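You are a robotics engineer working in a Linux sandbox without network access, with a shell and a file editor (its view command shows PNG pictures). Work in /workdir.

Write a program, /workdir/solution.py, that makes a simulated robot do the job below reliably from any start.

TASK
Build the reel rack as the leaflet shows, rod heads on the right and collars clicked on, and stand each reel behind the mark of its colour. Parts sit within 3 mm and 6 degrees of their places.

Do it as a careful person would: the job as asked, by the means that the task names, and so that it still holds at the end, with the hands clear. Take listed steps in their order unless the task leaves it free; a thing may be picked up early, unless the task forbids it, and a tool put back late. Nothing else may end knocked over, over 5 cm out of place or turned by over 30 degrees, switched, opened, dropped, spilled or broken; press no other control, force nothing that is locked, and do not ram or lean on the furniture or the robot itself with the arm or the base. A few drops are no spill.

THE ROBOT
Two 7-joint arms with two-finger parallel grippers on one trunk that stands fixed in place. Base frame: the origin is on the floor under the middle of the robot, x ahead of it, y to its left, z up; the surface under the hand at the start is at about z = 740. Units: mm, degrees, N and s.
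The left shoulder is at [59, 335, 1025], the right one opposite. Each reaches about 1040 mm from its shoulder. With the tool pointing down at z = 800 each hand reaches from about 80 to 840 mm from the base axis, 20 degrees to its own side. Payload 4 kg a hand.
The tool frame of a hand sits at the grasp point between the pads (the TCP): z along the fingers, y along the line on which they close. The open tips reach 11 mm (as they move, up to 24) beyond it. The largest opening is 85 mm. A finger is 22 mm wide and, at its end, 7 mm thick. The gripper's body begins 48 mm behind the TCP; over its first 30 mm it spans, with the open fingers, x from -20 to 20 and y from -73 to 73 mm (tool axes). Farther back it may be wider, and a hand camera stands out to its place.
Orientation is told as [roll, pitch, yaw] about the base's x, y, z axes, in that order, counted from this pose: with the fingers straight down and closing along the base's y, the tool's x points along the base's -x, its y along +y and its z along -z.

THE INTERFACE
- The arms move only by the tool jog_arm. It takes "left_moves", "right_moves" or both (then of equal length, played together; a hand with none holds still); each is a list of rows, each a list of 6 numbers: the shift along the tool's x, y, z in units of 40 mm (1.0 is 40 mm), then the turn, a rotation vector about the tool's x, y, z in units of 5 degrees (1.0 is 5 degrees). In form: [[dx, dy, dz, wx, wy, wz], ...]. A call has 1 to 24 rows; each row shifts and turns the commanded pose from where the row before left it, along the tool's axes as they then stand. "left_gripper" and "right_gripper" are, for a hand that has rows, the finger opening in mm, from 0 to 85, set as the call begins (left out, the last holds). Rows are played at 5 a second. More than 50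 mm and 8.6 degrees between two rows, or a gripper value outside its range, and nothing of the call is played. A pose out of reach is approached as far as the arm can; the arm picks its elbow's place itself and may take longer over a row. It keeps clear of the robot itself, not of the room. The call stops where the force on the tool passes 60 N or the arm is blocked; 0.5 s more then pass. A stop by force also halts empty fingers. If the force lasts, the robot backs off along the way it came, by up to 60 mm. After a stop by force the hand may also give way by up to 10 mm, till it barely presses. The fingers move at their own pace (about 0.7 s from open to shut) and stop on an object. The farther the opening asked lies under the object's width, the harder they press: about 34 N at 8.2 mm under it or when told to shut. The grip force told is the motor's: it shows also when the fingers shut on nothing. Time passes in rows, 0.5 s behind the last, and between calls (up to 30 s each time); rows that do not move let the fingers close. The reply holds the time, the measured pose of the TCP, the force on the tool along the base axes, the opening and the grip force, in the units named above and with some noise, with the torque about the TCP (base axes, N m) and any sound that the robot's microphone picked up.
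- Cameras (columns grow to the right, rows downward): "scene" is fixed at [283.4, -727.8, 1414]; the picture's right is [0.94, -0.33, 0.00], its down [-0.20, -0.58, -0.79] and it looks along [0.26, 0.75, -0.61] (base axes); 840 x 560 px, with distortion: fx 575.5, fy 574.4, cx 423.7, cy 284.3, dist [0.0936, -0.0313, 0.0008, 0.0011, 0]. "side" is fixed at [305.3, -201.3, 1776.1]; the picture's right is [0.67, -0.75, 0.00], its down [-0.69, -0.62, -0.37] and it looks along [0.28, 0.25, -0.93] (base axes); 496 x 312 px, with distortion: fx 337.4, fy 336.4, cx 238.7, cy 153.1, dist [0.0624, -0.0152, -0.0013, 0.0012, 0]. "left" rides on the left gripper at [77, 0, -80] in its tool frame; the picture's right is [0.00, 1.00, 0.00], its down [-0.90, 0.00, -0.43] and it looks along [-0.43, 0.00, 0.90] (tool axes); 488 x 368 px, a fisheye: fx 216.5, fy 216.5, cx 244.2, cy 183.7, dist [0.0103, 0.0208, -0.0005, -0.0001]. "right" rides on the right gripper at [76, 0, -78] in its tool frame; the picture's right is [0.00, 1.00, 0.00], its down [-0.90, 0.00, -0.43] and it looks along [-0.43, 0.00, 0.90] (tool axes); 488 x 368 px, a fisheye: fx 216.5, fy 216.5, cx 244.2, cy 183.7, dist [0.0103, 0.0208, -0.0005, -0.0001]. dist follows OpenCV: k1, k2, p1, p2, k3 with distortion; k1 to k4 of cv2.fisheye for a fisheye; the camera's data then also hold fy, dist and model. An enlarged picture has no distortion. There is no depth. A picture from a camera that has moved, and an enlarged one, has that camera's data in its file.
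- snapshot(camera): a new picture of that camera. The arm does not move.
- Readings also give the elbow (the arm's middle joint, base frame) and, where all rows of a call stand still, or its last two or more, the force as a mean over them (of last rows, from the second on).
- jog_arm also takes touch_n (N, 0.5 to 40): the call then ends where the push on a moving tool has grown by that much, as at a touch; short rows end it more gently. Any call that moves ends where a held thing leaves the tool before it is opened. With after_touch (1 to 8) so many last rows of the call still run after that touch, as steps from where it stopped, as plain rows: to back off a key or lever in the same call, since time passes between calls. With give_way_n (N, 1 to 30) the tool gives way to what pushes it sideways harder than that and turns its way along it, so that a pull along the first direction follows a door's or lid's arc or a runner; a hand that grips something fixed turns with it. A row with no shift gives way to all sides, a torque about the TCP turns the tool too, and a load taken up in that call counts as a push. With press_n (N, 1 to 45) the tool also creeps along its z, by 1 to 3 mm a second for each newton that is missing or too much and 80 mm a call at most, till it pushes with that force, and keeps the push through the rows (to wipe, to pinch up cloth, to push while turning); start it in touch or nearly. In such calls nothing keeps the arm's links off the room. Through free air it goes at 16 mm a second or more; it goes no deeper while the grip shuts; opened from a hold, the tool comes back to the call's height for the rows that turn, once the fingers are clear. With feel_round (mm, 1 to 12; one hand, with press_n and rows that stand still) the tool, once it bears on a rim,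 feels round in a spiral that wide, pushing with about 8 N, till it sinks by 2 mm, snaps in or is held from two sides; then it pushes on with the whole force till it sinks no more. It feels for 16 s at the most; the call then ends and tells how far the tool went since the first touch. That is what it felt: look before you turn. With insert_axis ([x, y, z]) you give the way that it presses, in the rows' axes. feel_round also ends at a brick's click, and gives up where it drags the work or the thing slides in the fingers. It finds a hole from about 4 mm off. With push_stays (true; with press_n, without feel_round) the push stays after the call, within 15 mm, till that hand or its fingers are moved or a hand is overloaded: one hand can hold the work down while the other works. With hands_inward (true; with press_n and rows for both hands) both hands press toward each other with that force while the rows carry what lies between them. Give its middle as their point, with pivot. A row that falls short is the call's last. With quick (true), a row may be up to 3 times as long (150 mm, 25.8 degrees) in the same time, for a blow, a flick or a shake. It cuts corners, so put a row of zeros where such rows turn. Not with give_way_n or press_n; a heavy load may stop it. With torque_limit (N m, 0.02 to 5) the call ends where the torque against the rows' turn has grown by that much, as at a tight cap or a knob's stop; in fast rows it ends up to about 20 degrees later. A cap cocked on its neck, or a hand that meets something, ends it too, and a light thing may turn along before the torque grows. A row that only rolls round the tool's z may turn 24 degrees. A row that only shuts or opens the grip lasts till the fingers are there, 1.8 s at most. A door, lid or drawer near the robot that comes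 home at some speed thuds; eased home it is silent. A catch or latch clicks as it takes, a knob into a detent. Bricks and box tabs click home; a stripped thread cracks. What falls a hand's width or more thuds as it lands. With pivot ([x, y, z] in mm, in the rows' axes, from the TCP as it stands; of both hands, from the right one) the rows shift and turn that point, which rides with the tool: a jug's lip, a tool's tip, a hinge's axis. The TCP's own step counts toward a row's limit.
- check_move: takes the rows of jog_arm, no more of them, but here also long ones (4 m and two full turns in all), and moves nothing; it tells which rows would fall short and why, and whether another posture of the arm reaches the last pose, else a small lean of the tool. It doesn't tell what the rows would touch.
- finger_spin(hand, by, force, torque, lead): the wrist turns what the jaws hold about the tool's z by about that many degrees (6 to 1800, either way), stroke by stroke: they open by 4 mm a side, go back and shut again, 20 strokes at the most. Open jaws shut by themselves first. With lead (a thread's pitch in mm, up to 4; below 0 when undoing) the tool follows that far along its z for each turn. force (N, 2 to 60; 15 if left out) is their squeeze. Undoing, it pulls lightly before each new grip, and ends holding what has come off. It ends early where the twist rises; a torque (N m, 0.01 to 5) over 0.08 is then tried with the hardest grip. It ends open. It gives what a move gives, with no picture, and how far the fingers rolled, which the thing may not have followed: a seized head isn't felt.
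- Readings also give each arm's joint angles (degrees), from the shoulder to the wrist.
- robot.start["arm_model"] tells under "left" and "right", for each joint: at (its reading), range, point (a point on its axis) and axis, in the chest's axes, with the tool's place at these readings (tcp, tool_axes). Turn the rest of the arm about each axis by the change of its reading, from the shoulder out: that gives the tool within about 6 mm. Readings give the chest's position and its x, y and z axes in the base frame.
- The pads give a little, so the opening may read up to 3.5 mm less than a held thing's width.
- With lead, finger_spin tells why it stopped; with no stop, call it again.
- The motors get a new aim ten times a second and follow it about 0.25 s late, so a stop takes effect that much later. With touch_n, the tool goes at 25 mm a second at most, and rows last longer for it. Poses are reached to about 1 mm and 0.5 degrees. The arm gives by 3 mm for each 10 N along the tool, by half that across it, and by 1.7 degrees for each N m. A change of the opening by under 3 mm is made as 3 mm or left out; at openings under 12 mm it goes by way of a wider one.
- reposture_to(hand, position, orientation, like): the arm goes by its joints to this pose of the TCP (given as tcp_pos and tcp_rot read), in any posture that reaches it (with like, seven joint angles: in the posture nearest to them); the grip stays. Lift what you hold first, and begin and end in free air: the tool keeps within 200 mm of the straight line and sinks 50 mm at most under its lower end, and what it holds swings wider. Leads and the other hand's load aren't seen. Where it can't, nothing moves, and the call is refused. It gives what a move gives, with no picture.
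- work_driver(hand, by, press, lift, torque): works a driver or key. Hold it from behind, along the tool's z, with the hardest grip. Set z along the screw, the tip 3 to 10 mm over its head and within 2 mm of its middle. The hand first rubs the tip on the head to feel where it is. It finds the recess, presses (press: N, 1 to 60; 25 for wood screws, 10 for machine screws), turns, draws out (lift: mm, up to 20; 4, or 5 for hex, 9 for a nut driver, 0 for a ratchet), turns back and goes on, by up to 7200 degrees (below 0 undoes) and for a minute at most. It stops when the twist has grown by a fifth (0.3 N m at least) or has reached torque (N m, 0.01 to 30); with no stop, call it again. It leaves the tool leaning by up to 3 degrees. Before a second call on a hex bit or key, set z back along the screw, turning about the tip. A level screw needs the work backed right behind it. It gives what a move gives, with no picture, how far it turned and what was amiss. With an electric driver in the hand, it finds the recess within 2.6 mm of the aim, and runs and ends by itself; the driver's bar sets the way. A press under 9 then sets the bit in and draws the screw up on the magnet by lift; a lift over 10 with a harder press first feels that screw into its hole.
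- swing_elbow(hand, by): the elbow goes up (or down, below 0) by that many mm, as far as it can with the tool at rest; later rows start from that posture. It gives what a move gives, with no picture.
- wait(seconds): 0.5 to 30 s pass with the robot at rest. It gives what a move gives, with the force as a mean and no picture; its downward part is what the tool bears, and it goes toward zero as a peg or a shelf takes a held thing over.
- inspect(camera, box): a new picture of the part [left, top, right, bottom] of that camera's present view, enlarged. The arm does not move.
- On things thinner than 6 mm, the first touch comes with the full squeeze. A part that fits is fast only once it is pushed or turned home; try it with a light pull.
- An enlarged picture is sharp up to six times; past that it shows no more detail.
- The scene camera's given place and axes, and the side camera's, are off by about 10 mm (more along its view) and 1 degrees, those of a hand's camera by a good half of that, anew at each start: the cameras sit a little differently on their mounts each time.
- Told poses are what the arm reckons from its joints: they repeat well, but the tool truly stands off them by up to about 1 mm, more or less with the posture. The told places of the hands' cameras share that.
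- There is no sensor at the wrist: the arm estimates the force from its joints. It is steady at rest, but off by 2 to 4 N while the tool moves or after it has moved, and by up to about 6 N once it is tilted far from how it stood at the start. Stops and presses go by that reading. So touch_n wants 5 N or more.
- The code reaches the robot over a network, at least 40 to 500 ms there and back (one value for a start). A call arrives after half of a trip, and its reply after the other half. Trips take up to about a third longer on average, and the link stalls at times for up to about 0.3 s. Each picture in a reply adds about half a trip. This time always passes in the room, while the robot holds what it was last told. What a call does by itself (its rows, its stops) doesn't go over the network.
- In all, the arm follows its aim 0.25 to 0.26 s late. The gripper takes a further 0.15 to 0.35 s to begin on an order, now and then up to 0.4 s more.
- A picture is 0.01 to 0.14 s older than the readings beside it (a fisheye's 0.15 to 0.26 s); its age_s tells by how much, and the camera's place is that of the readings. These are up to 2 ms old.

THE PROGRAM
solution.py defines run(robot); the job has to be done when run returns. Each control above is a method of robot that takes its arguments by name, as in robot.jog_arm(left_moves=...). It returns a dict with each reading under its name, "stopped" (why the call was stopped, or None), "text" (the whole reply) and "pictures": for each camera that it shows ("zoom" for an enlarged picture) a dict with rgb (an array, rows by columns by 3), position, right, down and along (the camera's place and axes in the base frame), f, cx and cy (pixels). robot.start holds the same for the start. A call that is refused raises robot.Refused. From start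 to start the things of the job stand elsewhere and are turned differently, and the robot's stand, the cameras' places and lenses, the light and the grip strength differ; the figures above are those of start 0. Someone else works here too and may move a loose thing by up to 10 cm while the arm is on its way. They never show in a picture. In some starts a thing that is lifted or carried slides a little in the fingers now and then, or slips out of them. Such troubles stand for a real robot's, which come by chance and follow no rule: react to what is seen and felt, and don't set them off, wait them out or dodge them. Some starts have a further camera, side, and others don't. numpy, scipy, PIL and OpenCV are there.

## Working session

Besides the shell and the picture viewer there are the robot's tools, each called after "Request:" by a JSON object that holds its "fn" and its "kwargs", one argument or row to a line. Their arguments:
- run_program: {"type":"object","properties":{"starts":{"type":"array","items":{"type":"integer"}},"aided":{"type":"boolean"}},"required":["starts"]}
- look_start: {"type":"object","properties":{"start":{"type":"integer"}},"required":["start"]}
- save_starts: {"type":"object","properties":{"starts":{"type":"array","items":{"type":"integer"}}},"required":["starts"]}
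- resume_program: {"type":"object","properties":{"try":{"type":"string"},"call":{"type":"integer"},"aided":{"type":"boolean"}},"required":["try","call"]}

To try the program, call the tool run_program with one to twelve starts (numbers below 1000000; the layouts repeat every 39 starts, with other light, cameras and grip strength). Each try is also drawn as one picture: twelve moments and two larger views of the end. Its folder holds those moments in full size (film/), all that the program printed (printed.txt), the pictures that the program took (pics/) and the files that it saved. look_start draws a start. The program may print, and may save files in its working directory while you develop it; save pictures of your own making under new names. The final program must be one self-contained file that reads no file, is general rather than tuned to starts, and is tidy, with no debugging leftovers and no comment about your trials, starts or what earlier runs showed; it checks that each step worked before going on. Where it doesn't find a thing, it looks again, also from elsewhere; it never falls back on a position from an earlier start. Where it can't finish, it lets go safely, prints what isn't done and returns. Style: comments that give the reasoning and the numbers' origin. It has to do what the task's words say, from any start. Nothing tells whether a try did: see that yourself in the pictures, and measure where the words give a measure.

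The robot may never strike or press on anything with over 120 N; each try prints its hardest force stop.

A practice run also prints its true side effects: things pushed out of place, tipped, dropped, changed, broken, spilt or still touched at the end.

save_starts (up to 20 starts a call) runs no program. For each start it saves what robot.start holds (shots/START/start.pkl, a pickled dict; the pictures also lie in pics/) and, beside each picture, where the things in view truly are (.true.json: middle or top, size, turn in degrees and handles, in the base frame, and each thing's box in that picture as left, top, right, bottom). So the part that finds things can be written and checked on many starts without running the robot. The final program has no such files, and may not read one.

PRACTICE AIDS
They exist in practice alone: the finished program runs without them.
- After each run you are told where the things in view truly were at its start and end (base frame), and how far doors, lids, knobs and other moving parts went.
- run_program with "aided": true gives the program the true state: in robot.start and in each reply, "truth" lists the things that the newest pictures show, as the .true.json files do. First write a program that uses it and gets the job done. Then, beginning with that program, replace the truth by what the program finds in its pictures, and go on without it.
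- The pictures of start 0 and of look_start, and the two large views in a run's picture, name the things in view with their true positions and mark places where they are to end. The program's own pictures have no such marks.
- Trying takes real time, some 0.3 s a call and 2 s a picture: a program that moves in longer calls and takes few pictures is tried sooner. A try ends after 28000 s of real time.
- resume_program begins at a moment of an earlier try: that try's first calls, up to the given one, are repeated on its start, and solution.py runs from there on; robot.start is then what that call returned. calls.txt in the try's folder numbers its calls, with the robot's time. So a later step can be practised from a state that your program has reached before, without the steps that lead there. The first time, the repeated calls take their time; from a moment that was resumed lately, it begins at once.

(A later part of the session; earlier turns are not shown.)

```bash
cd /workdir && cat dev/hooks.py dev/tk.py dev/test_calib.py dev/brief.sh dev/res.sh dev/ed.py; cat dev/dry.py; ls runs; du -sh runs; df -h /workdir | tail -1
```

```text
# ---- development hooks (never part of the final file) ----
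import pickle as _pk, time as _tm, os as _os, traceback as _tb, sys as _sys, glob as _gl
_os.environ['OMP_NUM_THREADS']='1'; cv2.setNumThreads(1)
np.set_printoptions(precision=2,suppress=True,linewidth=200)
_log=open('log.txt','w',buffering=1); _state=dict(n=0,truth={},rig=None,pic=None,tr=None)
def LOG(*a):
    r=_state['rig']; print('[%d %.0fs]'%(_state['n'],r.reading.get('t',0) if r else 0),*a,file=_log)
_call=Rig.call
def _where():
    f=_sys._getframe(2); names=[]
    while f and f.f_code.co_name!='run':
        if f.f_code.co_name not in('play','move','attempt','_photo2','photograph','look','<lambda>','<listcomp>','_fa2'): names.append(f.f_code.co_name)
        f=f.f_back
    return '/'.join(names[:2][::-1])
def _call2(self,control,**k):
    _state['rig']=self; r=_call(self,control,**k); _state['n']+=1
    if control=='inspect': _state['pic']=r['pictures']['zoom']; _state['tr']=r.get('truth')
    else:
        hs=[h for h in('left','right') if h+'_moves' in k or k.get('hand')==h] or ['left','right']
        LOG('MOVE' if control=='jog_arm' else control,_where(),' '.join('%s=%s'%(a.replace('left_','').replace('right_',''),len(b) if 'moves' in a else b) for a,b in k.items()),*['%s %s %s F%s g%.1f/%.0f q%s'%(h[0],r[h+'_tcp_pos'],r[h+'_tcp_rot'],r[h+'_force'],r[h+'_finger_gap'],r[h+'_grasp_force'],[round(x) for x in r[h+'_joint angles']]) for h in hs if h+'_tcp_pos' in r],
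            (r['stopped'] or '')[:140])
        for l in r['text'].split('\n'):
            if l and not l.startswith(('chest','t:','stopped','truth','left joints','right joints',*[h+'_'+k for h in('left','right') for k in('tcp','force','moment','finger','grasp','joint','elbow','mean')])): LOG('TEXT',l)
    return r
Rig.call=_call2
_photo=Hand.photograph
def _photo2(self,*a,**k):
    v=_photo(self,*a,**k)
    tag='/'.join(_sys._getframe(i).f_code.co_name for i in (3,2,1)); v.n=_state['n']
    d=dict(_state['pic'],tool=v.chain[0].T.copy(),mount=self.mount.T.copy(),cast=self.cast,gap=self.gap,hand=self.name,tag=tag,truth=_state['tr'],other=(self.rig.other(self).T,self.rig.other(self).gap))
    j=_state.get('job')
    if j is not None:
        d['rack']=j.rack.T if j.rack else None; d['load']=(j.load.kind,j.load.hand.name,j.load.T) if j.load else None; d['fitted']=list(j.fitted)
    d.pop('rgb'); _os.makedirs('v',exist_ok=True); _pk.dump(d,open('v/%03d.pkl'%_state['n'],'wb')); cv2.imwrite('v/%03d.png'%_state['n'],_state['pic']['rgb'][...,::-1])
    LOG('photo',self.name,tag,'f=%d'%d['f']); return v
Hand.photograph=_photo2
def TRUE(word,near):
    tr=[t for t in (_state['tr'] or []) if word in t['name']]
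    t=min(tr,key=lambda t:np.linalg.norm(t['centre']-near),default=None)
    return t and (t['centre'],t.get('yaw'),t.get('tilt'))
def DRAW(views,bodies):
    for v in views:
        im=(255*np.clip(v.rgb/1.5,0,1)**.7).astype('u1')[...,::-1].copy()
        for b in bodies:
            _,px,n,_=visible_edges(v,b); _,_,m,c,sc=match_edges(v,b,1.0)
            for p,mm,cc,s in zip(px,m,c,sc): cv2.circle(im,(int(p[0]),int(p[1])),1,(0,255,0) if cc>.2 and abs(mm)<max(1.5,.5*s) else (255,0,255),-1)
        _os.makedirs('o',exist_ok=True); cv2.imwrite('o/%03d.jpg'%v.n,im)
_ag=agreement
def agreement(view,body,tolerance=0.5):
    a=_ag(view,body,tolerance)
    if tolerance>1: LOG('second look',getattr(body,'kind',''),'%.2f'%a)
    return a
def _named():
    g=globals(); t={('class',k):v for k,v in g.items() if isinstance(v,type) and v.__module__==Job.__module__}
    t.update({('shape',k):v for k,v in SHAPES.items()})
    t.update({('lie',k,i):l for k,v in LIES.items() for i,l in enumerate(v)})
    t.update({('deliv',k):v for k,v in AS_DELIVERED.items() if v not in LIES[k]})
    t.update({('grip',k,i):l for k,v in GRIPS.items() for i,l in enumerate(v)})
    t.update({('ogrip',k,i):l for k,v in OTHER_GRIPS.items() for i,l in enumerate(v)})
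    t.update({('seat',s.name):s for s in SEATS})
    return t
def SAVE(job,name=''):
    ids={id(v):k for k,v in _named().items()}; ids[id(job.rig.robot)]=('robot',)
    class P(_pk.Pickler):
        def persistent_id(self,o): return ids.get(id(o))
    _os.makedirs('st',exist_ok=True)
    with open('st/%03d_t%.1f.pkl'%(_state['n'],job.rig.reading['t']),'wb') as f:
        c=job.clutter; job.clutter=c[::MAP_CELL,::MAP_CELL].copy(); P(f).dump(dict(job=job,n=_state['n'])); job.clutter=c
    LOG('=====',name,'cpu %.0f'%_tm.process_time(),'rss',__import__('resource').getrusage(0).ru_maxrss//1024)
def RESUME(robot):
    """the state named in /workdir/tmp/resume_START (a path), if this is a resumed try"""
    if 'arm_model' in robot.start and robot.start['t']==0: return None
    path=open('/workdir/tmp/resume_%s'%_os.getcwd().split('start')[-1]).read().strip()
    t=_named(); t[('robot',)]=robot
    class U(_pk.Unpickler):
        def persistent_load(self,k): return t[k]
    d=U(open(path,'rb')).load(); job=d['job']; _state['n']=d['n']; _state['rig']=job.rig
    job.clutter=job.clutter.repeat(MAP_CELL,0).repeat(MAP_CELL,1)
    LOG('RESUMED',path,'t then',job.rig.reading['t'],'now',robot.start.get('t'))
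    return job
# dev toolkit: loads src pieces
import sys; sys.path.insert(0,'/workdir/dev')
from data import *
from PIL import Image, ImageDraw
load_src(globals()); PIXEL_CENTRE=0.5
def casts(start):
    st=pickle.load(open(f'/workdir/shots/{start}/start.pkl','rb')); return {h:colour_cast(st['pictures'][h]['rgb']) for h in('left','right')}
def view_of(d,mount=None,cast=None,sigma=None):
    tool=Link(d['tool'],sigma); v=View(d,d['cast'] if cast is None else cast,[tool,mount or Link(d['mount'])],[Body(make_hand(round(d['gap']),False),tool),Body(make_hand(round(d['other'][1])),Link(d['other'][0]))]); v.d=d; return v
def tool_of(r,h): return pose(r[h+'_tcp_pos'],Rotation.from_euler('xyz',r[h+'_tcp_rot'],degrees=True).as_matrix()@POINT_DOWN)
def cam_of(p):
    u,_,vt=np.linalg.svd(np.c_[p['right'],p['down'],p['along']]); return pose(p['position'],u@vt)
def overlay(view,bodies,k=2,gamma=0.7):
    im=Image.fromarray((255*(np.clip(view.rgb/1.5,0,1))**gamma).astype('u1')).resize((view.size[0]*k,view.size[1]*k),Image.BICUBIC); D=ImageDraw.Draw(im)
    for b in bodies:
        _,px,n,_=visible_edges(view,b); _,_,m,c,sc=match_edges(view,b,1.0)
        for p,mm,cc,s in zip((px+0.5-PIXEL_CENTRE)*k,m,c,sc):
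            D.ellipse([p[0]-1,p[1]-1,p[0]+1,p[1]+1],fill=(0,255,0) if cc>.2 and abs(mm)<max(1.5,.5*s) else (255,0,255))
    return im
def mont(ims,cols,w=None):
    w=w or ims[0].size[0]; h=int(w*ims[0].size[1]/ims[0].size[0]); M=Image.new('RGB',(cols*w,h*((len(ims)+cols-1)//cols)))
    for i,a in enumerate(ims): M.paste(a.resize((w,h),Image.LANCZOS),((i%cols)*w,(i//cols)*h))
    return M
def fit_params(make,par,free,pairs_of,iters=4,reach=1.0):
    """alternating Gauss-Newton on shape parameters, with the links marginalised"""
    for it in range(iters):
        sh=make(par); pairs=pairs_of(sh); sc=fit(pairs,(reach,max(.6,reach*.6)))
        links=list({id(l):l for p in pairs for b in p for l in b.chain if l.sigma is not None}.values()); ix={id(l):6*i for i,l in enumerate(links)}
        n=6*len(links); Js=[];ms=[];ws=[]
        shs=[]
        for k in free:
            q=dict(par); q[k]+=1e-3; shs.append(make(q))
        for v,b in pairs:
            pts,rates,m,c,s=match_edges(v,b,reach)
            J=np.zeros((len(pts),n+len(free)))
            for sg,mv in((1,b),(-1,v)):
                for l,mo in mv.motions(pts): J[:,ix[id(l)]:ix[id(l)]+6]+=sg*np.einsum('nij,nj->ni',mo,rates)
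            key=[k for k in sh if sh[k] is b.shape] if isinstance(sh,dict) else [None]
            if key and len(pts):
                from scipy.spatial import cKDTree
                loc=apply(inv(b.T),pts)
                for i,s2 in enumerate(shs):
                    s2=s2[key[0]] if key[0] is not None else s2
                    d,j=cKDTree(s2.samples[:,:3]).query(loc)
                    dd=np.where(d[:,None]<0.02,(s2.samples[j,:3]-loc)/1e-3,0)
                    J[:,n+i]=((dd@b.T[:3,:3].T)*rates).sum(1)
            Js.append(J);ms.append(m);ws.append(c/(1+(m/np.maximum(1,.3*reach*s))**2)**2)
        J=np.vstack(Js);m=np.concatenate(ms);w=np.concatenate(ws)
        st=np.r_[np.concatenate([l.sigma for l in links])**-2.,[1/9.]*len(free)]
        dr=np.r_[np.concatenate([twist(inv(l.first)@l.T) for l in links]),[0]*len(free)]
        H=J.T*w@J+np.diag(st); x=np.linalg.solve(H,J.T@(w*m)-st*dr); sd=np.sqrt(np.diag(np.linalg.inv(H)))[n:]
        for l in links: l.T=l.T@from_twist(x[ix[id(l)]:ix[id(l)]+6])
        for i,k in enumerate(free): par[k]+=x[n+i]
    print('rms px %.2f'%np.sqrt((w*m*m).sum()/w.sum()),'agree',np.round(sc,2))
    print(' '.join('%s=%.2f(%.2f)'%(k,par[k],s) for k,s in zip(free,sd)))
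    return pairs
np.set_printoptions(precision=2,suppress=True,linewidth=200)
exec(open('/workdir/dev/tk.py').read())
def LOG(*a): pass
run=sys.argv[1]; S=[d for d in shots(run) if 'calibrate' in d['tag']]
groups=[]; 
for d in S:
    if 'wide' in d['tag'] and (not groups or 'wide' not in groups[-1][-1]['tag']): groups.append([])
    groups[-1].append(d)
ims=[]
for G in groups:
    M={d['hand']:Link(d['mount']) for d in G[::-1]}
    wide=[view_of(d,M[d['hand']]) for d in G if 'wide' in d['tag']]; views=[view_of(d,M[d['hand']]) for d in G if 'wide' not in d['tag']]
    base=find_base(wide,WORK_AREA); middle=base.middle*[1,1,0]+Z*TABLE; print('wide',base.merit,base.middle,heading(base.T[:3,0]))
    for v in views:
        seen,tool=find_base([v],middle[:2]+[[-170],[170]]),v.chain[0]; print('  ',v.d['n'],v.d['hand'],'%.2f'%seen.merit,seen.middle,heading(seen.T[:3,0]).round(1))
        tool.T,tool.sigma=base.T@inv(seen.T)@tool.T,ARM_ERROR
    rack = Part(base.lie, level((*base.T[:2, 3], TABLE), heading(base.T[:3, 0])), [30, 30, 0.1, 0.02, 0.02, 8])
    for m in M.values(): m.sigma=np.array([8, 8, 12, 0.7, 0.7, 0.7])
    a=fit([(v,rack) for v in views],(2,2,1.5,1,1,.6)); print(np.round(a,2),np.round([apart(v.chain[0].first,v.chain[0].T)[0] for v in views],1),[twist(inv(m.first)@m.T) for m in M.values()])
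    ims+=[overlay(v,[rack],1) for v in views]
mont(ims[:6],3,420).save('/workdir/tmp/m.png')
#!/bin/bash
# brief.sh RUN [regex]: the log without the moves
grep -av "\] photo\|\] MOVE\|\] swing_elbow\|as the arm can: row 1$\|SAVED\|^  " /workdir/runs/$1/log.txt | sed -E 's/np.float(64|32)//g; s/([0-9]\.[0-9]{2})[0-9]+/\1/g; s/  +/ /g' | grep -aE "${2:-.}" | cut -c1-${W:-170}
#!/bin/bash
# res.sh RUN CALL: the next resumed try of that start loads the state saved at that call
ls /workdir/runs/$1/st/$(printf %03d $2)_* > /workdir/tmp/resume_${1##*start}; cat /workdir/tmp/resume_${1##*start}
def edit(path,*pairs):
    p='/workdir/'+path; s=open(p).read()
    for a,b in zip(pairs[::2],pairs[1::2]):
        assert s.count(a)==1,(path,s.count(a),a[:70]); s=s.replace(a,b)
    open(p,'w').write(s)
# kinematic dry run of the planning: no pictures, a perfect arm
import sys,json,time,copy,traceback; sys.path.insert(0,'/workdir/dev')
from data import *
load_src(globals())
VERB='-v' in sys.argv
def LOG(*a):
    if VERB: print(*a)
def DRAW(*a): pass
def SAVE(j,n=''): LOG('=====',n,'%.1f'%time.process_time())
def TRUE(*a): pass
class Mock:
    class Refused(Exception): pass
    def __init__(s,start):
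        s.start=pickle.load(open(f'/workdir/shots/{start}/start.pkl','rb')); s.r=dict(s.start); s.rows=0; s.job=None; s.bad=[]
        s.T={h:pose(s.r[h+'_tcp_pos'],Rotation.from_euler('xyz',s.r[h+'_tcp_rot'],True).as_matrix()@POINT_DOWN) for h in('left','right')}
    def swing_elbow(s,**k): return s.r
    def jog_arm(s,**k):
        r=s.r=dict(s.r); n=0
        for h in('left','right'):
            hand=getattr(s.job.rig,h)
            for row in k.get(h+'_moves',[]):
                t=np.array(row)*np.repeat([40,5],3)
                if np.linalg.norm(t[:3])>50 or np.linalg.norm(t[3:])>8.6: raise s.Refused('row %s'%t)
                s.T[h]=s.T[h]@from_twist(t)
                if hand.stretch(s.T[h])>730: s.bad.append((h,round(hand.stretch(s.T[h])),[f.name for f in traceback.extract_stack()][-7:-3]))
            n=max(n,len(k.get(h+'_moves',[])))
            r[h+'_tcp_pos']=s.T[h][:3,3].tolist(); r[h+'_tcp_rot']=Rotation.from_matrix(s.T[h][:3,:3]@POINT_DOWN).as_euler('xyz',True).tolist()
            q=list(r[h+'_joint angles']); q[6]=(180-hand.winding(s.T[h]))*hand.side; r[h+'_joint angles']=q
            g=k.get(h+'_gripper')
            if g is not None:
                w=getattr(s,'width',0) if g==0 and getattr(s,'picking',None) else 0
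                r[h+'_finger_gap']=max(g,w); r[h+'_grasp_force']=30*(g==0)
        s.rows+=n+3; r['stopped']=None; r['heard']='snap'; return r
def truth(start):
    th={}
    for f in glob.glob(f'/workdir/shots/{start}/pics/*.true.json'):
        for t in json.load(open(f))['things']: th[(t['name'],tuple(t.get('centre',[0])))]=t
    return list(th.values())
class Dry(Job):
    def calibrate(s):
        c=np.full(MAP_SIZE,TABLE,np.float32); xs,ys=np.meshgrid(np.arange(840)+200,np.arange(1440)-720,indexing='ij')
        c+=np.clip((xs-830)*2.3,0,300)
        reels=[t for t in s.tr if t['name'].endswith(' reel')]; a,b=[np.array(f(reels,key=lambda t:t['centre'][1])['centre']) for f in(min,max)]
        ax=heading(b-a); loc=np.stack([xs-(a+b)[0]/2,ys-(a+b)[1]/2],-1)@turn(Z,ax)[:2,:2]
        c[(abs(loc[...,0])<112)&(abs(loc[...,1])<62)]=TABLE+30
        rods=[t for t in s.tr if 'steel' in t['name']]; d=np.subtract(rods[0]['centre'],rods[1]['centre'])
        for t in [t for t in s.tr if 'rest' not in t['name']]+[dict(name='rest',centre=np.mean([r['centre'] for r in rods],0),yaw=heading(d)+90)]:
            n,at=t['name'],(*t['centre'][:2],TABLE)
            if 'base' in n: s.rack=Part(LIES['base'][0],level(at,t['yaw'])@pose((0,16.5,0)))
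            elif 'divider' in n: s.loose.append(Part(AS_DELIVERED['divider'],level(at,t['yaw'])))
            elif 'guide' in n: s.loose.append(Part(AS_DELIVERED['guide'],level(at,t['yaw'])))
            elif 'collar' in n: s.loose.append(Part(AS_DELIVERED['collar'],level(at,s.rng.uniform(0,360))))
            elif n.endswith(' reel'): s.loose.append(Part(AS_DELIVERED[n.split()[0]],level(at,ax)))
            elif 'rest' in n:
                l=np.stack([xs-at[0],ys-at[1]],-1)@turn(Z,t['yaw'])[:2,:2]; c[(abs(l[...,0])<70)&(abs(l[...,1])<42)]=TABLE+30
                fl=180*s.rng.integers(2)
                for u in s.tr:
                    if 'steel' in u['name']: s.loose.append(Part(AS_DELIVERED['rod'],level((*u['centre'][:2],TABLE),t['yaw']+fl)@pose((-90.6,0,0))))
        s.clutter=c
    def look(s,*a,**k): return type('V',(),dict(screens=[]))()
    def find_again(s,*a): pass
    def align(s,*a): pass
    def sits(s,*a): return True
    def measure(s,seat):
        load=s.load; reach = 90 if load.kind in COLOURS + ("guide",) else 70
        points = apply(s.rack.T, PLATE) if load.kind == "collar" else apply(load.T, seat.leads).mean(0) + box([-reach, reach], [-reach, reach], [0])
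        for eye in seat.eyes: s.watch(s.rig.other(load.hand),points,s.rack.T[:3,:3]@eye)
    def pick(s,part,plan):
        def p():
            l=plan()
            if l: s.rig.robot.width=l.grip.width
            return l
        s.rig.robot.picking=True
        try: ok=Job.pick(s,part,p)
        finally: s.rig.robot.picking=False
        if ok: s.picks.append(part.kind[0]+s.load.hand.name[0].upper()+'%d'%angle_between(s.load.grasp[:3,2],-Z))
        return ok
    def recover(s,*a): raise RuntimeError('setback')
def agreement(*a): return 1
def make(start):
    m=Mock(start); j=m.job=Dry(m); j.tr=truth(start); j.rng=np.random.default_rng(start); j.picks=[]; return m,j
if __name__=='__main__':
  for start in [int(a) for a in sys.argv[1:] if a!='-v']:
    m,j=make(start); t0=time.process_time()
    try: j.build(); j.leave()
    except RuntimeError as e: pass
    except Exception: traceback.print_exc()
    print(start,'cpu %.0f'%(time.process_time()-t0),'sim %.0f'%(m.rows/5),'rack',j.rack.T[:2,3],' '.join(j.picks),m.bad[:3],flush=True)
002_start0
004_start0
005_start0
006_start0
006_start6
007_start1
007_start13
007_start14
007_start15
007_start19
007_start2
007_start22
007_start24
007_start25
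007_start4
007_start5
007_start9
008_start1
009_start1
009_start4
010_start0
010_start2
010_start4
010_start5
011_start5
012_start5
013_start0
013_start2
013_start3
013_start4
013_start5
013_start6
014_start0
014_start2
014_start3
014_start4
014_start5
014_start6
015_start10
015_start11
015_start12
015_start7
015_start8
015_start9
016_start0
016_start12
016_start13
016_start3
016_start7
016_start9
2.9G	runs
/dev/vda        252G  4.4G   77G   6% /
```

```bash
cd /workdir && W=220 dev/brief.sh 016_start9 | tail -120
```

```text
[124 243s] second look divider 1.00
[127 250s] carry divider via [630. 73.07] length 491 fall [ 32. 45. 62. 46. 51. 35. 32. 32. 40. 88. 104.]
[130 259s] align [1.] [-0.11 0.17 0.25 -0.03 0.02 -0.02]
[134 265s] measure divider 4 [0.95 0.91] [0.9 0.91] slide [-0.48 -1.08 6.05 -0.28 0.22 0.15] rack [-0.04 -0.14 0.22 -0.03 0.05 0. ]
[141 273s] measure divider 4 [0.97 0.91] [0.85 0.96] slide [-0.08 -0.88 6.51 -0.43 -0.21 -0.27] rack [ 0.96 0.17 0.46 -0.01 0.01 0.04]
[146 282s] short -0.5 side [-0.08 -0.26 0.46 -0.03 -0.11 -0.18]
[147 285s] pushed -0.5
[153 291s] align [0.96 0.88] [-0.81 -0.34 0.08 -0.01 0.02 -0.04]
[153 291s] sits divider 4 [0.91 0.81] [ 0.44 0.1 -1.51 0.02 -0.01 -0.01] true ([421.0, -197.0, 781.0], -90.0, 0)
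[153 291s] ===== divider 5 cpu 25 rss 338
[155 296s] find_again divider merit 1.00 [503.54 366.45 771. ] yaw 98.6 true ([504.0, 366.0, 771.0], -82.0, 0)
[155 296s] grasp left [0. 0. 0.] width 12
[158 300s] second look divider 1.00
[161 306s] carry divider via [405. 171.9] length 623 fall [ 32. 32. 32. 32. 32. 32. 32. 51. 51. 88. 104. 104. 104. 88.]
[166 319s] measure divider 5 [1. 0.88] [0.67 0.92] slide [-0.02 -0.85 -1.03 -0.18 0.69 0.4 ] rack [ 0.03 -0.11 0.15 -0.03 0.08 -0.03]
[171 327s] short 0.7 side [-0.2 0.37 -0.69 -0.06 0.42 0.32]
[172 330s] pushed 0.6
[178 337s] align [0.99 0.88] [-0.43 0.25 0.21 -0.04 0.03 0.06]
[178 337s] sits divider 5 [0.66 0.82] [ 0.8 0.47 -0.98 0.64 -0.41 0. ] true ([421.0, -234.0, 781.0], -90.0, 0)
[178 337s] ===== back rod cpu 26 rss 338
[181 346s] find_again rod merit 0.63 [ 724.57 -234.89 758. ] yaw 91.7 true ([724.0, -236.0, 758.0], 0.0, 90)
[181 346s] grasp right [0. 0. 0.] width 17.8
[185 354s] carry rod via [ 495. -485.] length 317 fall [56. 40. 32. 32. 32. 32. 32.]
[194 382s] measure back rod [0.82 1. ] [1.41] slide [-0.01 -1. -0.11 0. 0.5 -0.02] rack [ 0.27 -0.05 -0.04 0. 0.01 -0.05]
[204 410s] short -0.3 side [-0.33 -0.61 -0.87 0.1 0.11 -0.19]
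[204 410s] pushed -0.3
[210 417s] align [0.9] [-0.59 0.42 0.04 0. 0.05 0.24]
[210 417s] sits back rod [1.] [-0.46 -0.02 -0.05 -0.05 0.19 0.24] true ([455.0, -162.0, 773.0], 0.0, 90)
[210 417s] ===== front rod cpu 27 rss 338
[212 421s] find_again rod merit 0.68 [ 774.37 -233.11 758. ] yaw 92.1 true ([774.0, -234.0, 758.0], 0.0, 90)
[212 421s] grasp right [ 6. -0. 0.] width 17.8
[216 429s] carry rod via [ 405. -530.] length 474 fall [67. 63. 55. 32. 32. 32. 32. 32. 32. 32. 32.]
[227 463s] measure front rod [0.95 0.99] [1.61] slide [-0.01 -1.04 0.43 0. 0.32 -0.18] rack [ 0.26 -0.16 -0.02 0.02 0.01 -0.04]
[236 490s] short 0.1 side [ 0.07 -0.73 -0.92 0.3 0.23 -0.06]
[236 490s] pushed 0.1
[242 498s] align [0.93] [-0.21 0.49 0.25 -0.03 0.05 0.18]
[242 498s] sits front rod [1.] [-0.41 0.04 -0.27 -0.01 0.17 0.53] true ([387.0, -162.0, 773.0], 0.0, 90)
[242 498s] ===== back collar cpu 29 rss 338
[245 507s] seam [0. 0.11]
[245 507s] find_again collar merit 1.00 [723.49 -73.62 748.66] yaw -65.5 true ([723.0, -74.0, 749.0], 98.0, 90)
[247 514s] seam [0. 0.1]
[247 514s] find_again collar merit 1.00 [723.7 -72.23 748.66] yaw -64.8 true ([723.0, -74.0, 749.0], 98.0, 90)
[247 514s] grasp right [6. 0. 0.] width 20.0
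[250 518s] second look collar 1.00
[253 526s] carry collar via [675. 62.07] length 410 fall [18. 18. 18. 18. 18. 37. 34. 35. 19.]
[264 555s] seam [0.1 0.01]
[264 555s] find_again collar merit 1.00 [415.28 138.83 748.66] yaw 90.0 true ([415.0, 138.0, 749.0], -180.0, 90)
[264 555s] grasp left [0. 0. 0.] width 20.0
[267 559s] second look collar 1.00
[269 563s] carry collar via [360. 17.46] length 234 fall [18. 18. 18. 18. 18. 18. 18. 18. 25.]
[275 578s] measure back collar [0.08 0.94] [1.] slide [ 0.65 -0.74 7.3 0.07 0.26 0.04] rack [ 0.18 0.33 0.14 0. 0.03 -0.02]
[282 586s] measure back collar [0.08 0.94] [1.] slide [ 0.92 -0.96 7.41 0.06 0.33 0.07] rack [-0.36 0.25 0.02 -0.01 0.03 0.01]
[289 599s] short 0.1 side [ 0.08 0.17 0.32 0.3 0.2 -0.23]
[290 602s] squeeze 11 [-5.6 22.8 5.9] [ 0. -23.1 0.3] False
[291 603s] TEXT heard: snap
[291 603s] squeeze 15 [-6.4 25.6 6.7] [ 0.3 -28.1 0.5] True
[292 605s] pushed -1.5
[298 613s] align [0.92] [ 0.54 -0.69 -0.05 0. 0.02 0.1 ]
[298 613s] sits back collar [0.32] [ 3.61 1.29 1.23 0.12 -0.35 -0.13] true ([455.0, -57.0, 773.0], 0.0, 90)
[298 613s] SETBACK back collar the back collar does not sit right
[308 633s] survey [('green', 0, 726.0, 203.0, 793.0, 0.91), ('red', 0, 720.0, 253.0, 793.0, 0.9), ('blue', 0, 710.0, 355.0, 793.0, 0.83), ('yellow', 0, 715.0, 303.0, 793.0, 0.74), ('guide', 0, 500.0, 50.0, 750.0, 0.91), 
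[315 660s] align [0.89 0.97] [-1.06 -0.29 0.16 -0.03 -0.02 0.12]
[315 660s] sits back rod [0.43 0.86] [ 0.06 0.34 -0.65 -0.29 0.73 -0.07] true ([455.0, -162.0, 773.0], 0.0, 90)
[315 660s] sits front rod [0.64 0.73] [-0.03 -0.11 -1.12 -0.06 -0.2 -0.21] true ([387.0, -162.0, 773.0], 0.0, 90)
[323 680s] study collar [449.15 -59.58 748.32] [(0, array([456., -57., 771.]), 0.87), (1, array([460., -65., 752.]), 0.64), (1, array([475., -41., 739.]), 0.36)] true ([455.0, -57.0, 773.0], 0.0, 90)
[323 680s] ===== back collar cpu 45 rss 338
[325 687s] seam [0. 0.12]
[325 687s] find_again collar merit 1.00 [785.92 51.33 748.66] yaw -60.6 true ([785.0, 51.0, 749.0], 103.0, 90)
[325 687s] grasp left [ 5.91 12.02 0. ] width 20.0
[328 691s] second look collar 1.00
[330 695s] carry collar via [675. 98.93] length 339 fall [18. 18. 18. 18. 18. 18. 18. 18.]
[341 719s] seam [0.01 0.11]
[341 719s] find_again collar merit 1.00 [460.32 136.69 748.66] yaw 1.0 true ([460.0, 136.0, 749.0], 164.0, 90)
[341 719s] grasp left [0. 0. 0.] width 20.0
[344 723s] second look collar 1.00
[346 728s] carry collar via [360. 17.27] length 257 fall [18. 18. 18. 18. 18. 18. 18. 18. 18. 18. 18. 18.]
[352 743s] measure back collar [0. 0.94] [1.] slide [-0.96 -0.82 -2.38 0.73 1.15 -0.43] rack [-0.15 1.32 -0.06 -0.01 0.03 -0.16]
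[359 756s] short 16.2 side [16.24 0.47 0.21 0.1 0.32 -0.39]
[359 756s] SETBACK back collar the back collar did not go in
[364 764s] carry collar via [360. 18.37] length 298 fall [34. 18. 18. 22. 18. 18. 18.]
[384 798s] survey [('green', 0, 726.0, 203.0, 793.0, 0.91), ('red', 0, 720.0, 254.0, 793.0, 0.86), ('blue', 0, 710.0, 356.0, 793.0, 0.84), ('yellow', 0, 715.0, 304.0, 793.0, 0.82), ('guide', 0, 499.0, 50.0, 750.0, 0.92),
[390 844s] align [0.9 0.96] [-1.1 -0.31 0.15 -0.03 -0.01 0.11]
[390 844s] sits back rod [0.42 0.94] [-0.96 0.08 -0.91 -0.28 -0.09 -0.2 ] true ([455.0, -163.0, 773.0], 0.0, 90)
[390 844s] sits front rod [0.62 0.79] [-0.1 -0.13 -1.09 -0.07 -0.86 -0.01] true ([387.0, -162.0, 773.0], 0.0, 90)
[397 864s] study collar [499.6 144.2 748.58] [(0, array([501., 144., 746.]), 1.0)] true ([500.0, 144.0, 749.0], -18.0, 90)
[397 864s] ===== back collar cpu 83 rss 338
[399 872s] seam [0.1 0.01]
[399 872s] find_again collar merit 1.00 [498.99 144.06 745.51] yaw 179.4 true ([500.0, 144.0, 749.0], -18.0, 90)
[399 872s] grasp left [-0.76 -0. 0. ] width 20.0
[402 876s] second look collar 0.02
[402 876s] SETBACK back collar the collar has moved
[418 902s] survey [('green', 0, 726.0, 203.0, 793.0, 0.94), ('red', 0, 720.0, 254.0, 793.0, 0.89), ('blue', 0, 710.0, 356.0, 793.0, 0.84), ('yellow', 0, 715.0, 305.0, 793.0, 0.81), ('guide', 0, 499.0, 50.0, 750.0, 0.93),
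[423 944s] align [0.9 0.94] [-0.97 -0.12 0.27 -0.04 -0.04 0.15]
[423 944s] sits back rod [0.33 0.91] [-0.99 0.26 -0.8 -0.28 -0.02 -0.19] true ([455.0, -163.0, 773.0], 0.0, 90)
[423 944s] sits front rod [0.62 0.72] [-0.08 -0.02 -0.98 -0.06 -0.94 -0.03] true ([387.0, -162.0, 773.0], 0.0, 90)
[430 964s] study collar [564.79 172.42 748.29] [(0, array([566., 173., 745.]), 1.0)] true ([565.0, 172.0, 749.0], -21.0, 90)
[430 964s] ===== back collar cpu 117 rss 338
[434 977s] find_again collar merit 0.70 [564.2 173.48 748.3 ] yaw 69.0 true ([565.0, 172.0, 749.0], -21.0, 90)
[438 991s] SETBACK back collar the collar is not where it seemed to be
[453 1015s] survey [('green', 0, 726.0, 204.0, 793.0, 0.92), ('red', 0, 720.0, 254.0, 793.0, 0.88), ('blue', 0, 711.0, 356.0, 793.0, 0.85), ('yellow', 0, 715.0, 305.0, 793.0, 0.79), ('guide', 0, 500.0, 50.0, 751.0, 0.92)
[459 1059s] align [0.92 0.94] [-0.85 -0.11 0.27 -0.03 -0.03 0.09]
[459 1059s] sits back rod [0.46 0.89] [-0.97 0.26 -0.78 -0.26 0.15 0.27] true ([455.0, -163.0, 773.0], 0.0, 90)
[459 1059s] sits front rod [0.69 0.71] [-0.09 -0.18 -0.95 -0.07 -0.89 -0.41] true ([387.0, -162.0, 773.0], 0.0, 90)
[467 1083s] study collar [564.99 173.07 748.28] [(0, array([566., 173., 745.]), 1.0)] true ([565.0, 172.0, 749.0], -21.0, 90)
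[467 1083s] ===== back collar cpu 155 rss 338
[469 1090s] SETBACK back collar the collar is not where it seemed to be
[485 1114s] survey [('green', 0, 725.0, 203.0, 793.0, 0.92), ('red', 0, 720.0, 254.0, 794.0, 0.87), ('blue', 0, 711.0, 356.0, 793.0, 0.84), ('yellow', 0, 715.0, 305.0, 793.0, 0.8), ('guide', 0, 500.0, 50.0, 751.0, 0.93),
[491 1158s] align [0.9 0.96] [-0.82 -0.15 0.27 -0.04 -0.03 0.14]
[491 1158s] sits back rod [0.67 0.91] [-1.03 0.19 -0.68 -0.3 -0.38 -0.16] true ([455.0, -163.0, 773.0], 0.0, 90)
[491 1158s] sits front rod [0.62 0.73] [-0.08 -0.1 -1.05 -0.03 -0.37 -0.25] true ([387.0, -162.0, 773.0], 0.0, 90)
[499 1180s] study collar [628.61 439.59 748.65] [(1, array([628., 438., 749.]), 0.84), (1, array([631., 493., 749.]), 0.83)] true ([565.0, 172.0, 749.0], -21.0, 90)
[499 1180s] ===== back collar cpu 190 rss 338
[503 1197s] SETBACK back collar the collar is not where it seemed to be
[519 1223s] survey [('green', 0, 725.0, 203.0, 793.0, 0.91), ('red', 0, 720.0, 254.0, 794.0, 0.87), ('blue', 0, 710.0, 356.0, 793.0, 0.84), ('yellow', 0, 715.0, 305.0, 793.0, 0.8), ('guide', 0, 499.0, 50.0, 751.0, 0.92),
[525 1269s] align [0.91 0.96] [-1.05 -0.36 0.11 -0.03 -0.01 0.06]
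[525 1269s] sits back rod [0.46 0.94] [-0.99 0.17 -0.88 -0.29 -0.06 0.04] true ([455.0, -163.0, 773.0], 0.0, 90)
[525 1269s] sits front rod [0.71 0.75] [-0.08 -0.07 -1.08 -0.03 -0.93 0.13] true ([387.0, -162.0, 773.0], 0.0, 90)
[532 1289s] study collar [626.55 550.16 748.7 ] [(1, array([629., 603., 750.]), 0.85), (1, array([627., 549., 750.]), 0.68), (1, array([633., 492., 749.]), 0.66)] true ([565.0, 172.0, 749.0], -21.0, 90)
[532 1289s] ===== back collar cpu 228 rss 338
[536 1304s] SETBACK back collar the collar is not where it seemed to be
```

```bash
cd /workdir && for k in collar divider guide rod base green red blue yellow; do echo -n "$k: "; grep -ah "find_again $k" runs/01[3-6]*/log.txt | awk '{print $6}' | sort -n | tr '\n' ' ' | cut -c1-200; echo; done; W=260 dev/brief.sh 016_start13 | grep -aE "SETBACK|survey|study|heard" | cut -c1-330
```

```text
collar: 0.70 0.70 0.81 0.83 0.83 0.83 0.95 0.95 0.97 0.97 0.97 0.98 1.0 1.0 1.0 1.0 1.0 1.0 1.0 1.0 1.0 1.0 1.0 1.0 1.0 1.0 1.0 1.0 1.0 1.0 1.0 1.0 1.0 1.0 1.0 1.0 1.0 1.0 1.00 1.00 1.00 1.00 1.00 1.00 1.00 1

divider: 0.81 0.8288288288288288 0.83 0.92 0.9369369369369369 0.94 0.9459459459459459 0.95 0.95 0.96 0.96 0.96 0.9655172413793104 0.97 0.97 0.97 0.98 0.98 0.99 0.99 0.990990990990991 0.990990990990991 1.0 1.0 

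guide: 0.8277777777777777 0.83 0.8603351955307262 0.87 0.89 0.94 0.94 0.96 0.97 0.97 0.98 0.99 0.99 

rod: 0.38 0.52 0.57 0.60 0.60 0.60 0.63 0.67 0.68 0.69 0.70 0.70 0.7054794520547946 0.71 0.73 0.73 0.7424242424242424 0.7465753424657534 0.75 0.75 0.75 0.75 0.75 0.7534246575342466 0.76 0.76 0.760273972602

base: 0.99 0.99 0.9934640522875817 0.9949152542372881 0.9951219512195122 0.9983660130718954 0.9983766233766234 1.0 1.0 1.0 1.0 1.0 1.0 1.0 1.0 1.0 1.00 1.00 1.00 1.00 1.00 1.00 1.00 1.00 1.00 1.00 1.00 1.00

green: 0.86 0.88 0.90 0.90 0.9035087719298246 0.91 0.91 0.91 0.91 0.92 0.92 0.9612903225806452 0.98 0.99 

red: 0.87 0.90 0.90 0.90 0.9043478260869565 0.91 0.92 0.92 0.92 0.93 0.93 0.9870967741935484 0.99 

blue: 0.87 0.90 0.91 0.92 0.92 0.92 0.93 0.93 0.9304347826086956 0.95 0.96 1.0 1.00 

yellow: 0.89 0.90 0.90 0.90 0.90 0.90 0.9035087719298246 0.91 0.92 0.93 0.93 0.93 0.967741935483871 0.99 0.99 

[20 42s] survey [('green', 0, 686.0, 88.0, 793.0, 0.97), ('red', 0, 693.0, 138.0, 793.0, 0.92), ('blue', 0, 708.0, 239.0, 793.0, 0.88), ('yellow', 0, 701.0, 189.0, 793.0, 0.97), ('rod', 0, 653.0, -328.0, 758.0, 0.78), ('rod', 0, 704.0, -318.0, 758.0, 0.75), ('
[70 156s] SETBACK divider 2 stopped in row 5 (left hand): the held thing left the tool; the commanded pose is now the measured one
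[79 172s] survey [('green', 0, 686.0, 87.0, 793.0, 0.89), ('red', 0, 693.0, 138.0, 793.0, 0.89), ('blue', 0, 707.0, 238.0, 793.0, 0.88), ('yellow', 0, 700.0, 188.0, 793.0, 0.96), ('rod', 0, 653.0, -327.0, 758.0, 0.78), ('rod', 0, 700.0, -309.0, 758.0, 0.79), (
[90 226s] study divider [508.25 98.17 770.88] [(0, array([509., 98., 771.]), 0.99), (0, array([457., 140., 771.]), 0.96)] true ([508.0, 98.0, 771.0], -90.0, 0)
[276 652s] SETBACK back collar stopped in row 24 (right hand): the held thing left the tool; the commanded pose is now the measured one
[285 672s] survey [('green', 0, 686.0, 88.0, 793.0, 0.9), ('red', 0, 693.0, 138.0, 793.0, 0.89), ('blue', 0, 707.0, 238.0, 793.0, 0.88), ('yellow', 0, 700.0, 188.0, 793.0, 0.97), ('guide', 0, 637.0, -55.0, 750.0, 0.95), ('collar', 0, 580.0, 443.0, 749.0, 1.0),
[297 717s] study collar [526.68 38.91 748.62] [(0, array([528., 39., 745.]), 1.0)] true ([526.0, 39.0, 749.0], -169.0, 90)
[333 791s] TEXT heard: snap
[349 823s] SETBACK front collar there is no good grasp on the collar
[359 844s] survey [('green', 0, 686.0, 88.0, 793.0, 0.98), ('red', 0, 693.0, 138.0, 793.0, 0.91), ('blue', 0, 707.0, 238.0, 793.0, 0.87), ('yellow', 0, 700.0, 188.0, 793.0, 0.96), ('guide', 0, 637.0, -55.0, 750.0, 0.94), ('collar', 0, 580.0, 443.0, 749.0, 0.99
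[369 885s] study collar [767.26 -3.2 748.65] [(0, array([768., -4., 746.]), 0.96)] true ([766.0, -4.0, 749.0], 92.0, 90)
[372 894s] SETBACK front collar the collar is not where it seemed to be
[388 921s] survey [('green', 0, 686.0, 87.0, 793.0, 0.89), ('red', 0, 693.0, 138.0, 794.0, 0.84), ('blue', 0, 707.0, 239.0, 793.0, 0.87), ('yellow', 0, 700.0, 188.0, 794.0, 0.97), ('guide', 0, 637.0, -55.0, 750.0, 0.96), ('collar', 0, 579.0, 554.0, 749.0, 0.95
[401 986s] study collar [577.77 387.6 748.28] [(1, array([578., 388., 750.]), 0.87), (1, array([580., 442., 750.]), 0.85)] true ([443.0, 1.0, 773.0], 178.0, 90)
[405 1002s] SETBACK front collar there is no good grasp on the collar
[421 1030s] survey [('green', 0, 686.0, 87.0, 793.0, 0.89), ('red', 0, 693.0, 138.0, 794.0, 0.84), ('blue', 0, 707.0, 239.0, 793.0, 0.87), ('yellow', 0, 700.0, 188.0, 794.0, 0.97), ('guide', 0, 637.0, -55.0, 751.0, 0.96), ('collar', 1, 580.0, 442.0, 750.0, 0.9
[433 1093s] study collar [580.31 441.88 750.4 ] [(1, array([575., 497., 750.]), 0.85), (1, array([580., 387., 748.]), 0.71), (1, array([581., 441., 750.]), 0.65)] true ([443.0, 1.0, 773.0], 178.0, 90)
[433 1093s] SETBACK front collar there is no good grasp on the collar
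[448 1123s] survey [('green', 0, 686.0, 87.0, 793.0, 0.9), ('red', 0, 693.0, 138.0, 794.0, 0.84), ('blue', 0, 707.0, 238.0, 794.0, 0.87), ('yellow', 0, 700.0, 188.0, 794.0, 0.96), ('guide', 0, 637.0, -55.0, 751.0, 0.96), ('collar', 1, 577.0, 387.0, 750.0, 1.0)
[461 1188s] study collar [575.18 498.19 749.84] [(1, array([575., 498., 750.]), 0.85), (1, array([582., 443., 750.]), 0.71)] true ([443.0, 1.0, 773.0], 178.0, 90)
[461 1188s] SETBACK front collar there is no good grasp on the collar
[476 1217s] survey [('green', 0, 686.0, 87.0, 793.0, 0.88), ('red', 0, 693.0, 137.0, 794.0, 0.84), ('blue', 0, 707.0, 238.0, 794.0, 0.87), ('yellow', 0, 700.0, 188.0, 794.0, 0.97), ('guide', 0, 636.0, -55.0, 751.0, 0.96), ('collar', 1, 578.0, 388.0, 750.0, 0.9
[488 1280s] study collar [580. 555.73 748.28] [(1, array([579., 553., 749.]), 0.83), (1, array([577., 498., 749.]), 0.71)] true ([443.0, 1.0, 773.0], 178.0, 90)
[531 1387s] TEXT heard: snap
[583 1490s] SETBACK green reel the green reel did not go in
[657 1640s] TEXT heard: thud
[657 1640s] SETBACK yellow reel stopped in row 12 (left hand): the held thing left the tool; the commanded pose is now the measured one
[665 1655s] SETBACK yellow reel the rack is not in sight
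[677 1671s] survey [('yellow', 0, 532.0, -160.0, 793.0, 1.0)] rack [ 391.75 -100.72 764.5 ]
[691 1721s] study yellow [ 531.93 -159.75 792.85] [(0, array([ 532., -160., 791.]), 1.0)] true ([532.0, -159.0, 791.0], -1.0, 90)
```

```bash
cd /workdir && cat dev/test_survey.py dev/data.py dev/m.py; python3 dev/m.py 016_start13 661 662 664 665
```

```text
exec(open('/workdir/dev/tk.py').read())
import time,json
def LOG(*a): pass
for run in sys.argv[1:]:
    S=shots(run); M={d['hand']:Link(d['mount']) for d in S}
    W=[d for d in S if 'wide' in d['tag']]; last=max(d['n'] for d in S if 'calibrate' in d['tag']); W=[d for d in W if d['n']<last]
    W=W[-8:] if len(W)>4 else W
    V=[view_of(d,M[d['hand']]) for d in W]
    tr={(t['name'],tuple(t['centre'])):t for d in W for t in d['truth']}.values()
    t0=time.process_time(); B=find_base(V,WORK_AREA); B=Part(B.lie,level((*B.T[:2,3],TABLE),heading(B.T[:3,0])))
    b=Bench.__new__(Bench); b.rack=B; b.load=None; b.fitted={}; b.disturbed=set(KIT) if os.environ.get('ALL') else set(); b.survey(V)
    def err(p): return min([np.linalg.norm(p.middle-t['centre']) for t in tr if p.kind in t['name']]+[999])
    miss=[t['name'] for t in tr if any(k in t['name'] for k in(' reel','steel','divider','guide','collar')) and min(np.linalg.norm(p.middle-t['centre']) for p in b.loose)>8]
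    print(run,'%.0fs'%(time.process_time()-t0),'miss',miss,'bad',[(p.kind,*p.middle[:2].round().astype(int).tolist()) for p in b.loose if err(p)>8 and not(p.kind=='collar' and p.middle[1]>320)],
      ' '.join('%s%.0f/%.0f'%(p.kind[:2],100*p.merit,err(p)) for p in b.loose if err(p)<=8),flush=True)
    if os.environ.get('NEXT'):
      T=Survey(V)
      for k in KIT:
        f=find(list(dict.fromkeys([AS_DELIVERED[k]]+LIES[k])),V,WORK_AREA,KIT[k]+5); print('   false',k,[(p.lie.steps,*p.middle[:2].round().astype(int).tolist(),round(float(p.merit),2)) for p in f if err(p)>8][:3])
import resource; print('rss',resource.getrusage(0).ru_maxrss//1024)
# loads saved photographs of a run as Views (dev only)
import pickle,glob,os,sys
import numpy as np, cv2
cv2.setNumThreads(1)
np.set_printoptions(precision=2,suppress=True,linewidth=200)
def load_src(g,names=None):
    for f in sorted(glob.glob('/workdir/src/*.py')):
        exec(compile(open(f).read(),f,'exec'),g)
def shots(run):
    out=[]
    for f in sorted(glob.glob(f'/workdir/runs/{run}/v/*.pkl')):
        d=pickle.load(open(f,'rb')); d['rgb']=cv2.imread(f[:-3]+'png')[...,::-1].copy(); d['n']=int(os.path.basename(f)[:-4]); out.append(d)
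    return out
#!/usr/bin/env python3
# m.py RUN item... : montage of v/NNN.png (number) or o/NNN.jpg (oNNN) or film/ (fN) into tmp/m.png
import sys,glob
from PIL import Image
import os
if os.path.exists("/workdir/tmp/m.png"): os.remove("/workdir/tmp/m.png")
run=sys.argv[1]; fs=[]
for a in sys.argv[2:]:
    r=run
    if ':' in a: r,a=a.split(':')
    b='/workdir/runs/'+r
    fs.append(glob.glob(b+'/o/%03d.jpg'%int(a[1:]))[0] if a[0]=='o' else glob.glob(b+'/film/%02d_*'%int(a[1:]))[0] if a[0]=='f' else b+'/v/%03d.png'%int(a))
cols=1 if len(fs)==1 else 2 if len(fs) in(2,4) else 3 if len(fs)<10 else 4; w=488 if cols<3 else 420 if cols==3 else 320
if len(fs)==1: w=800
M=Image.new('RGB',(w*cols,w*((len(fs)+cols-1)//cols)))
for i,f in enumerate(fs):
    im=Image.open(f).convert('RGB'); k=w/max(im.size); M.paste(im.resize((int(im.size[0]*k),int(im.size[1]*k)),Image.LANCZOS),((i%cols)*w,(i//cols)*w))
M.save('/workdir/tmp/m.png')
```

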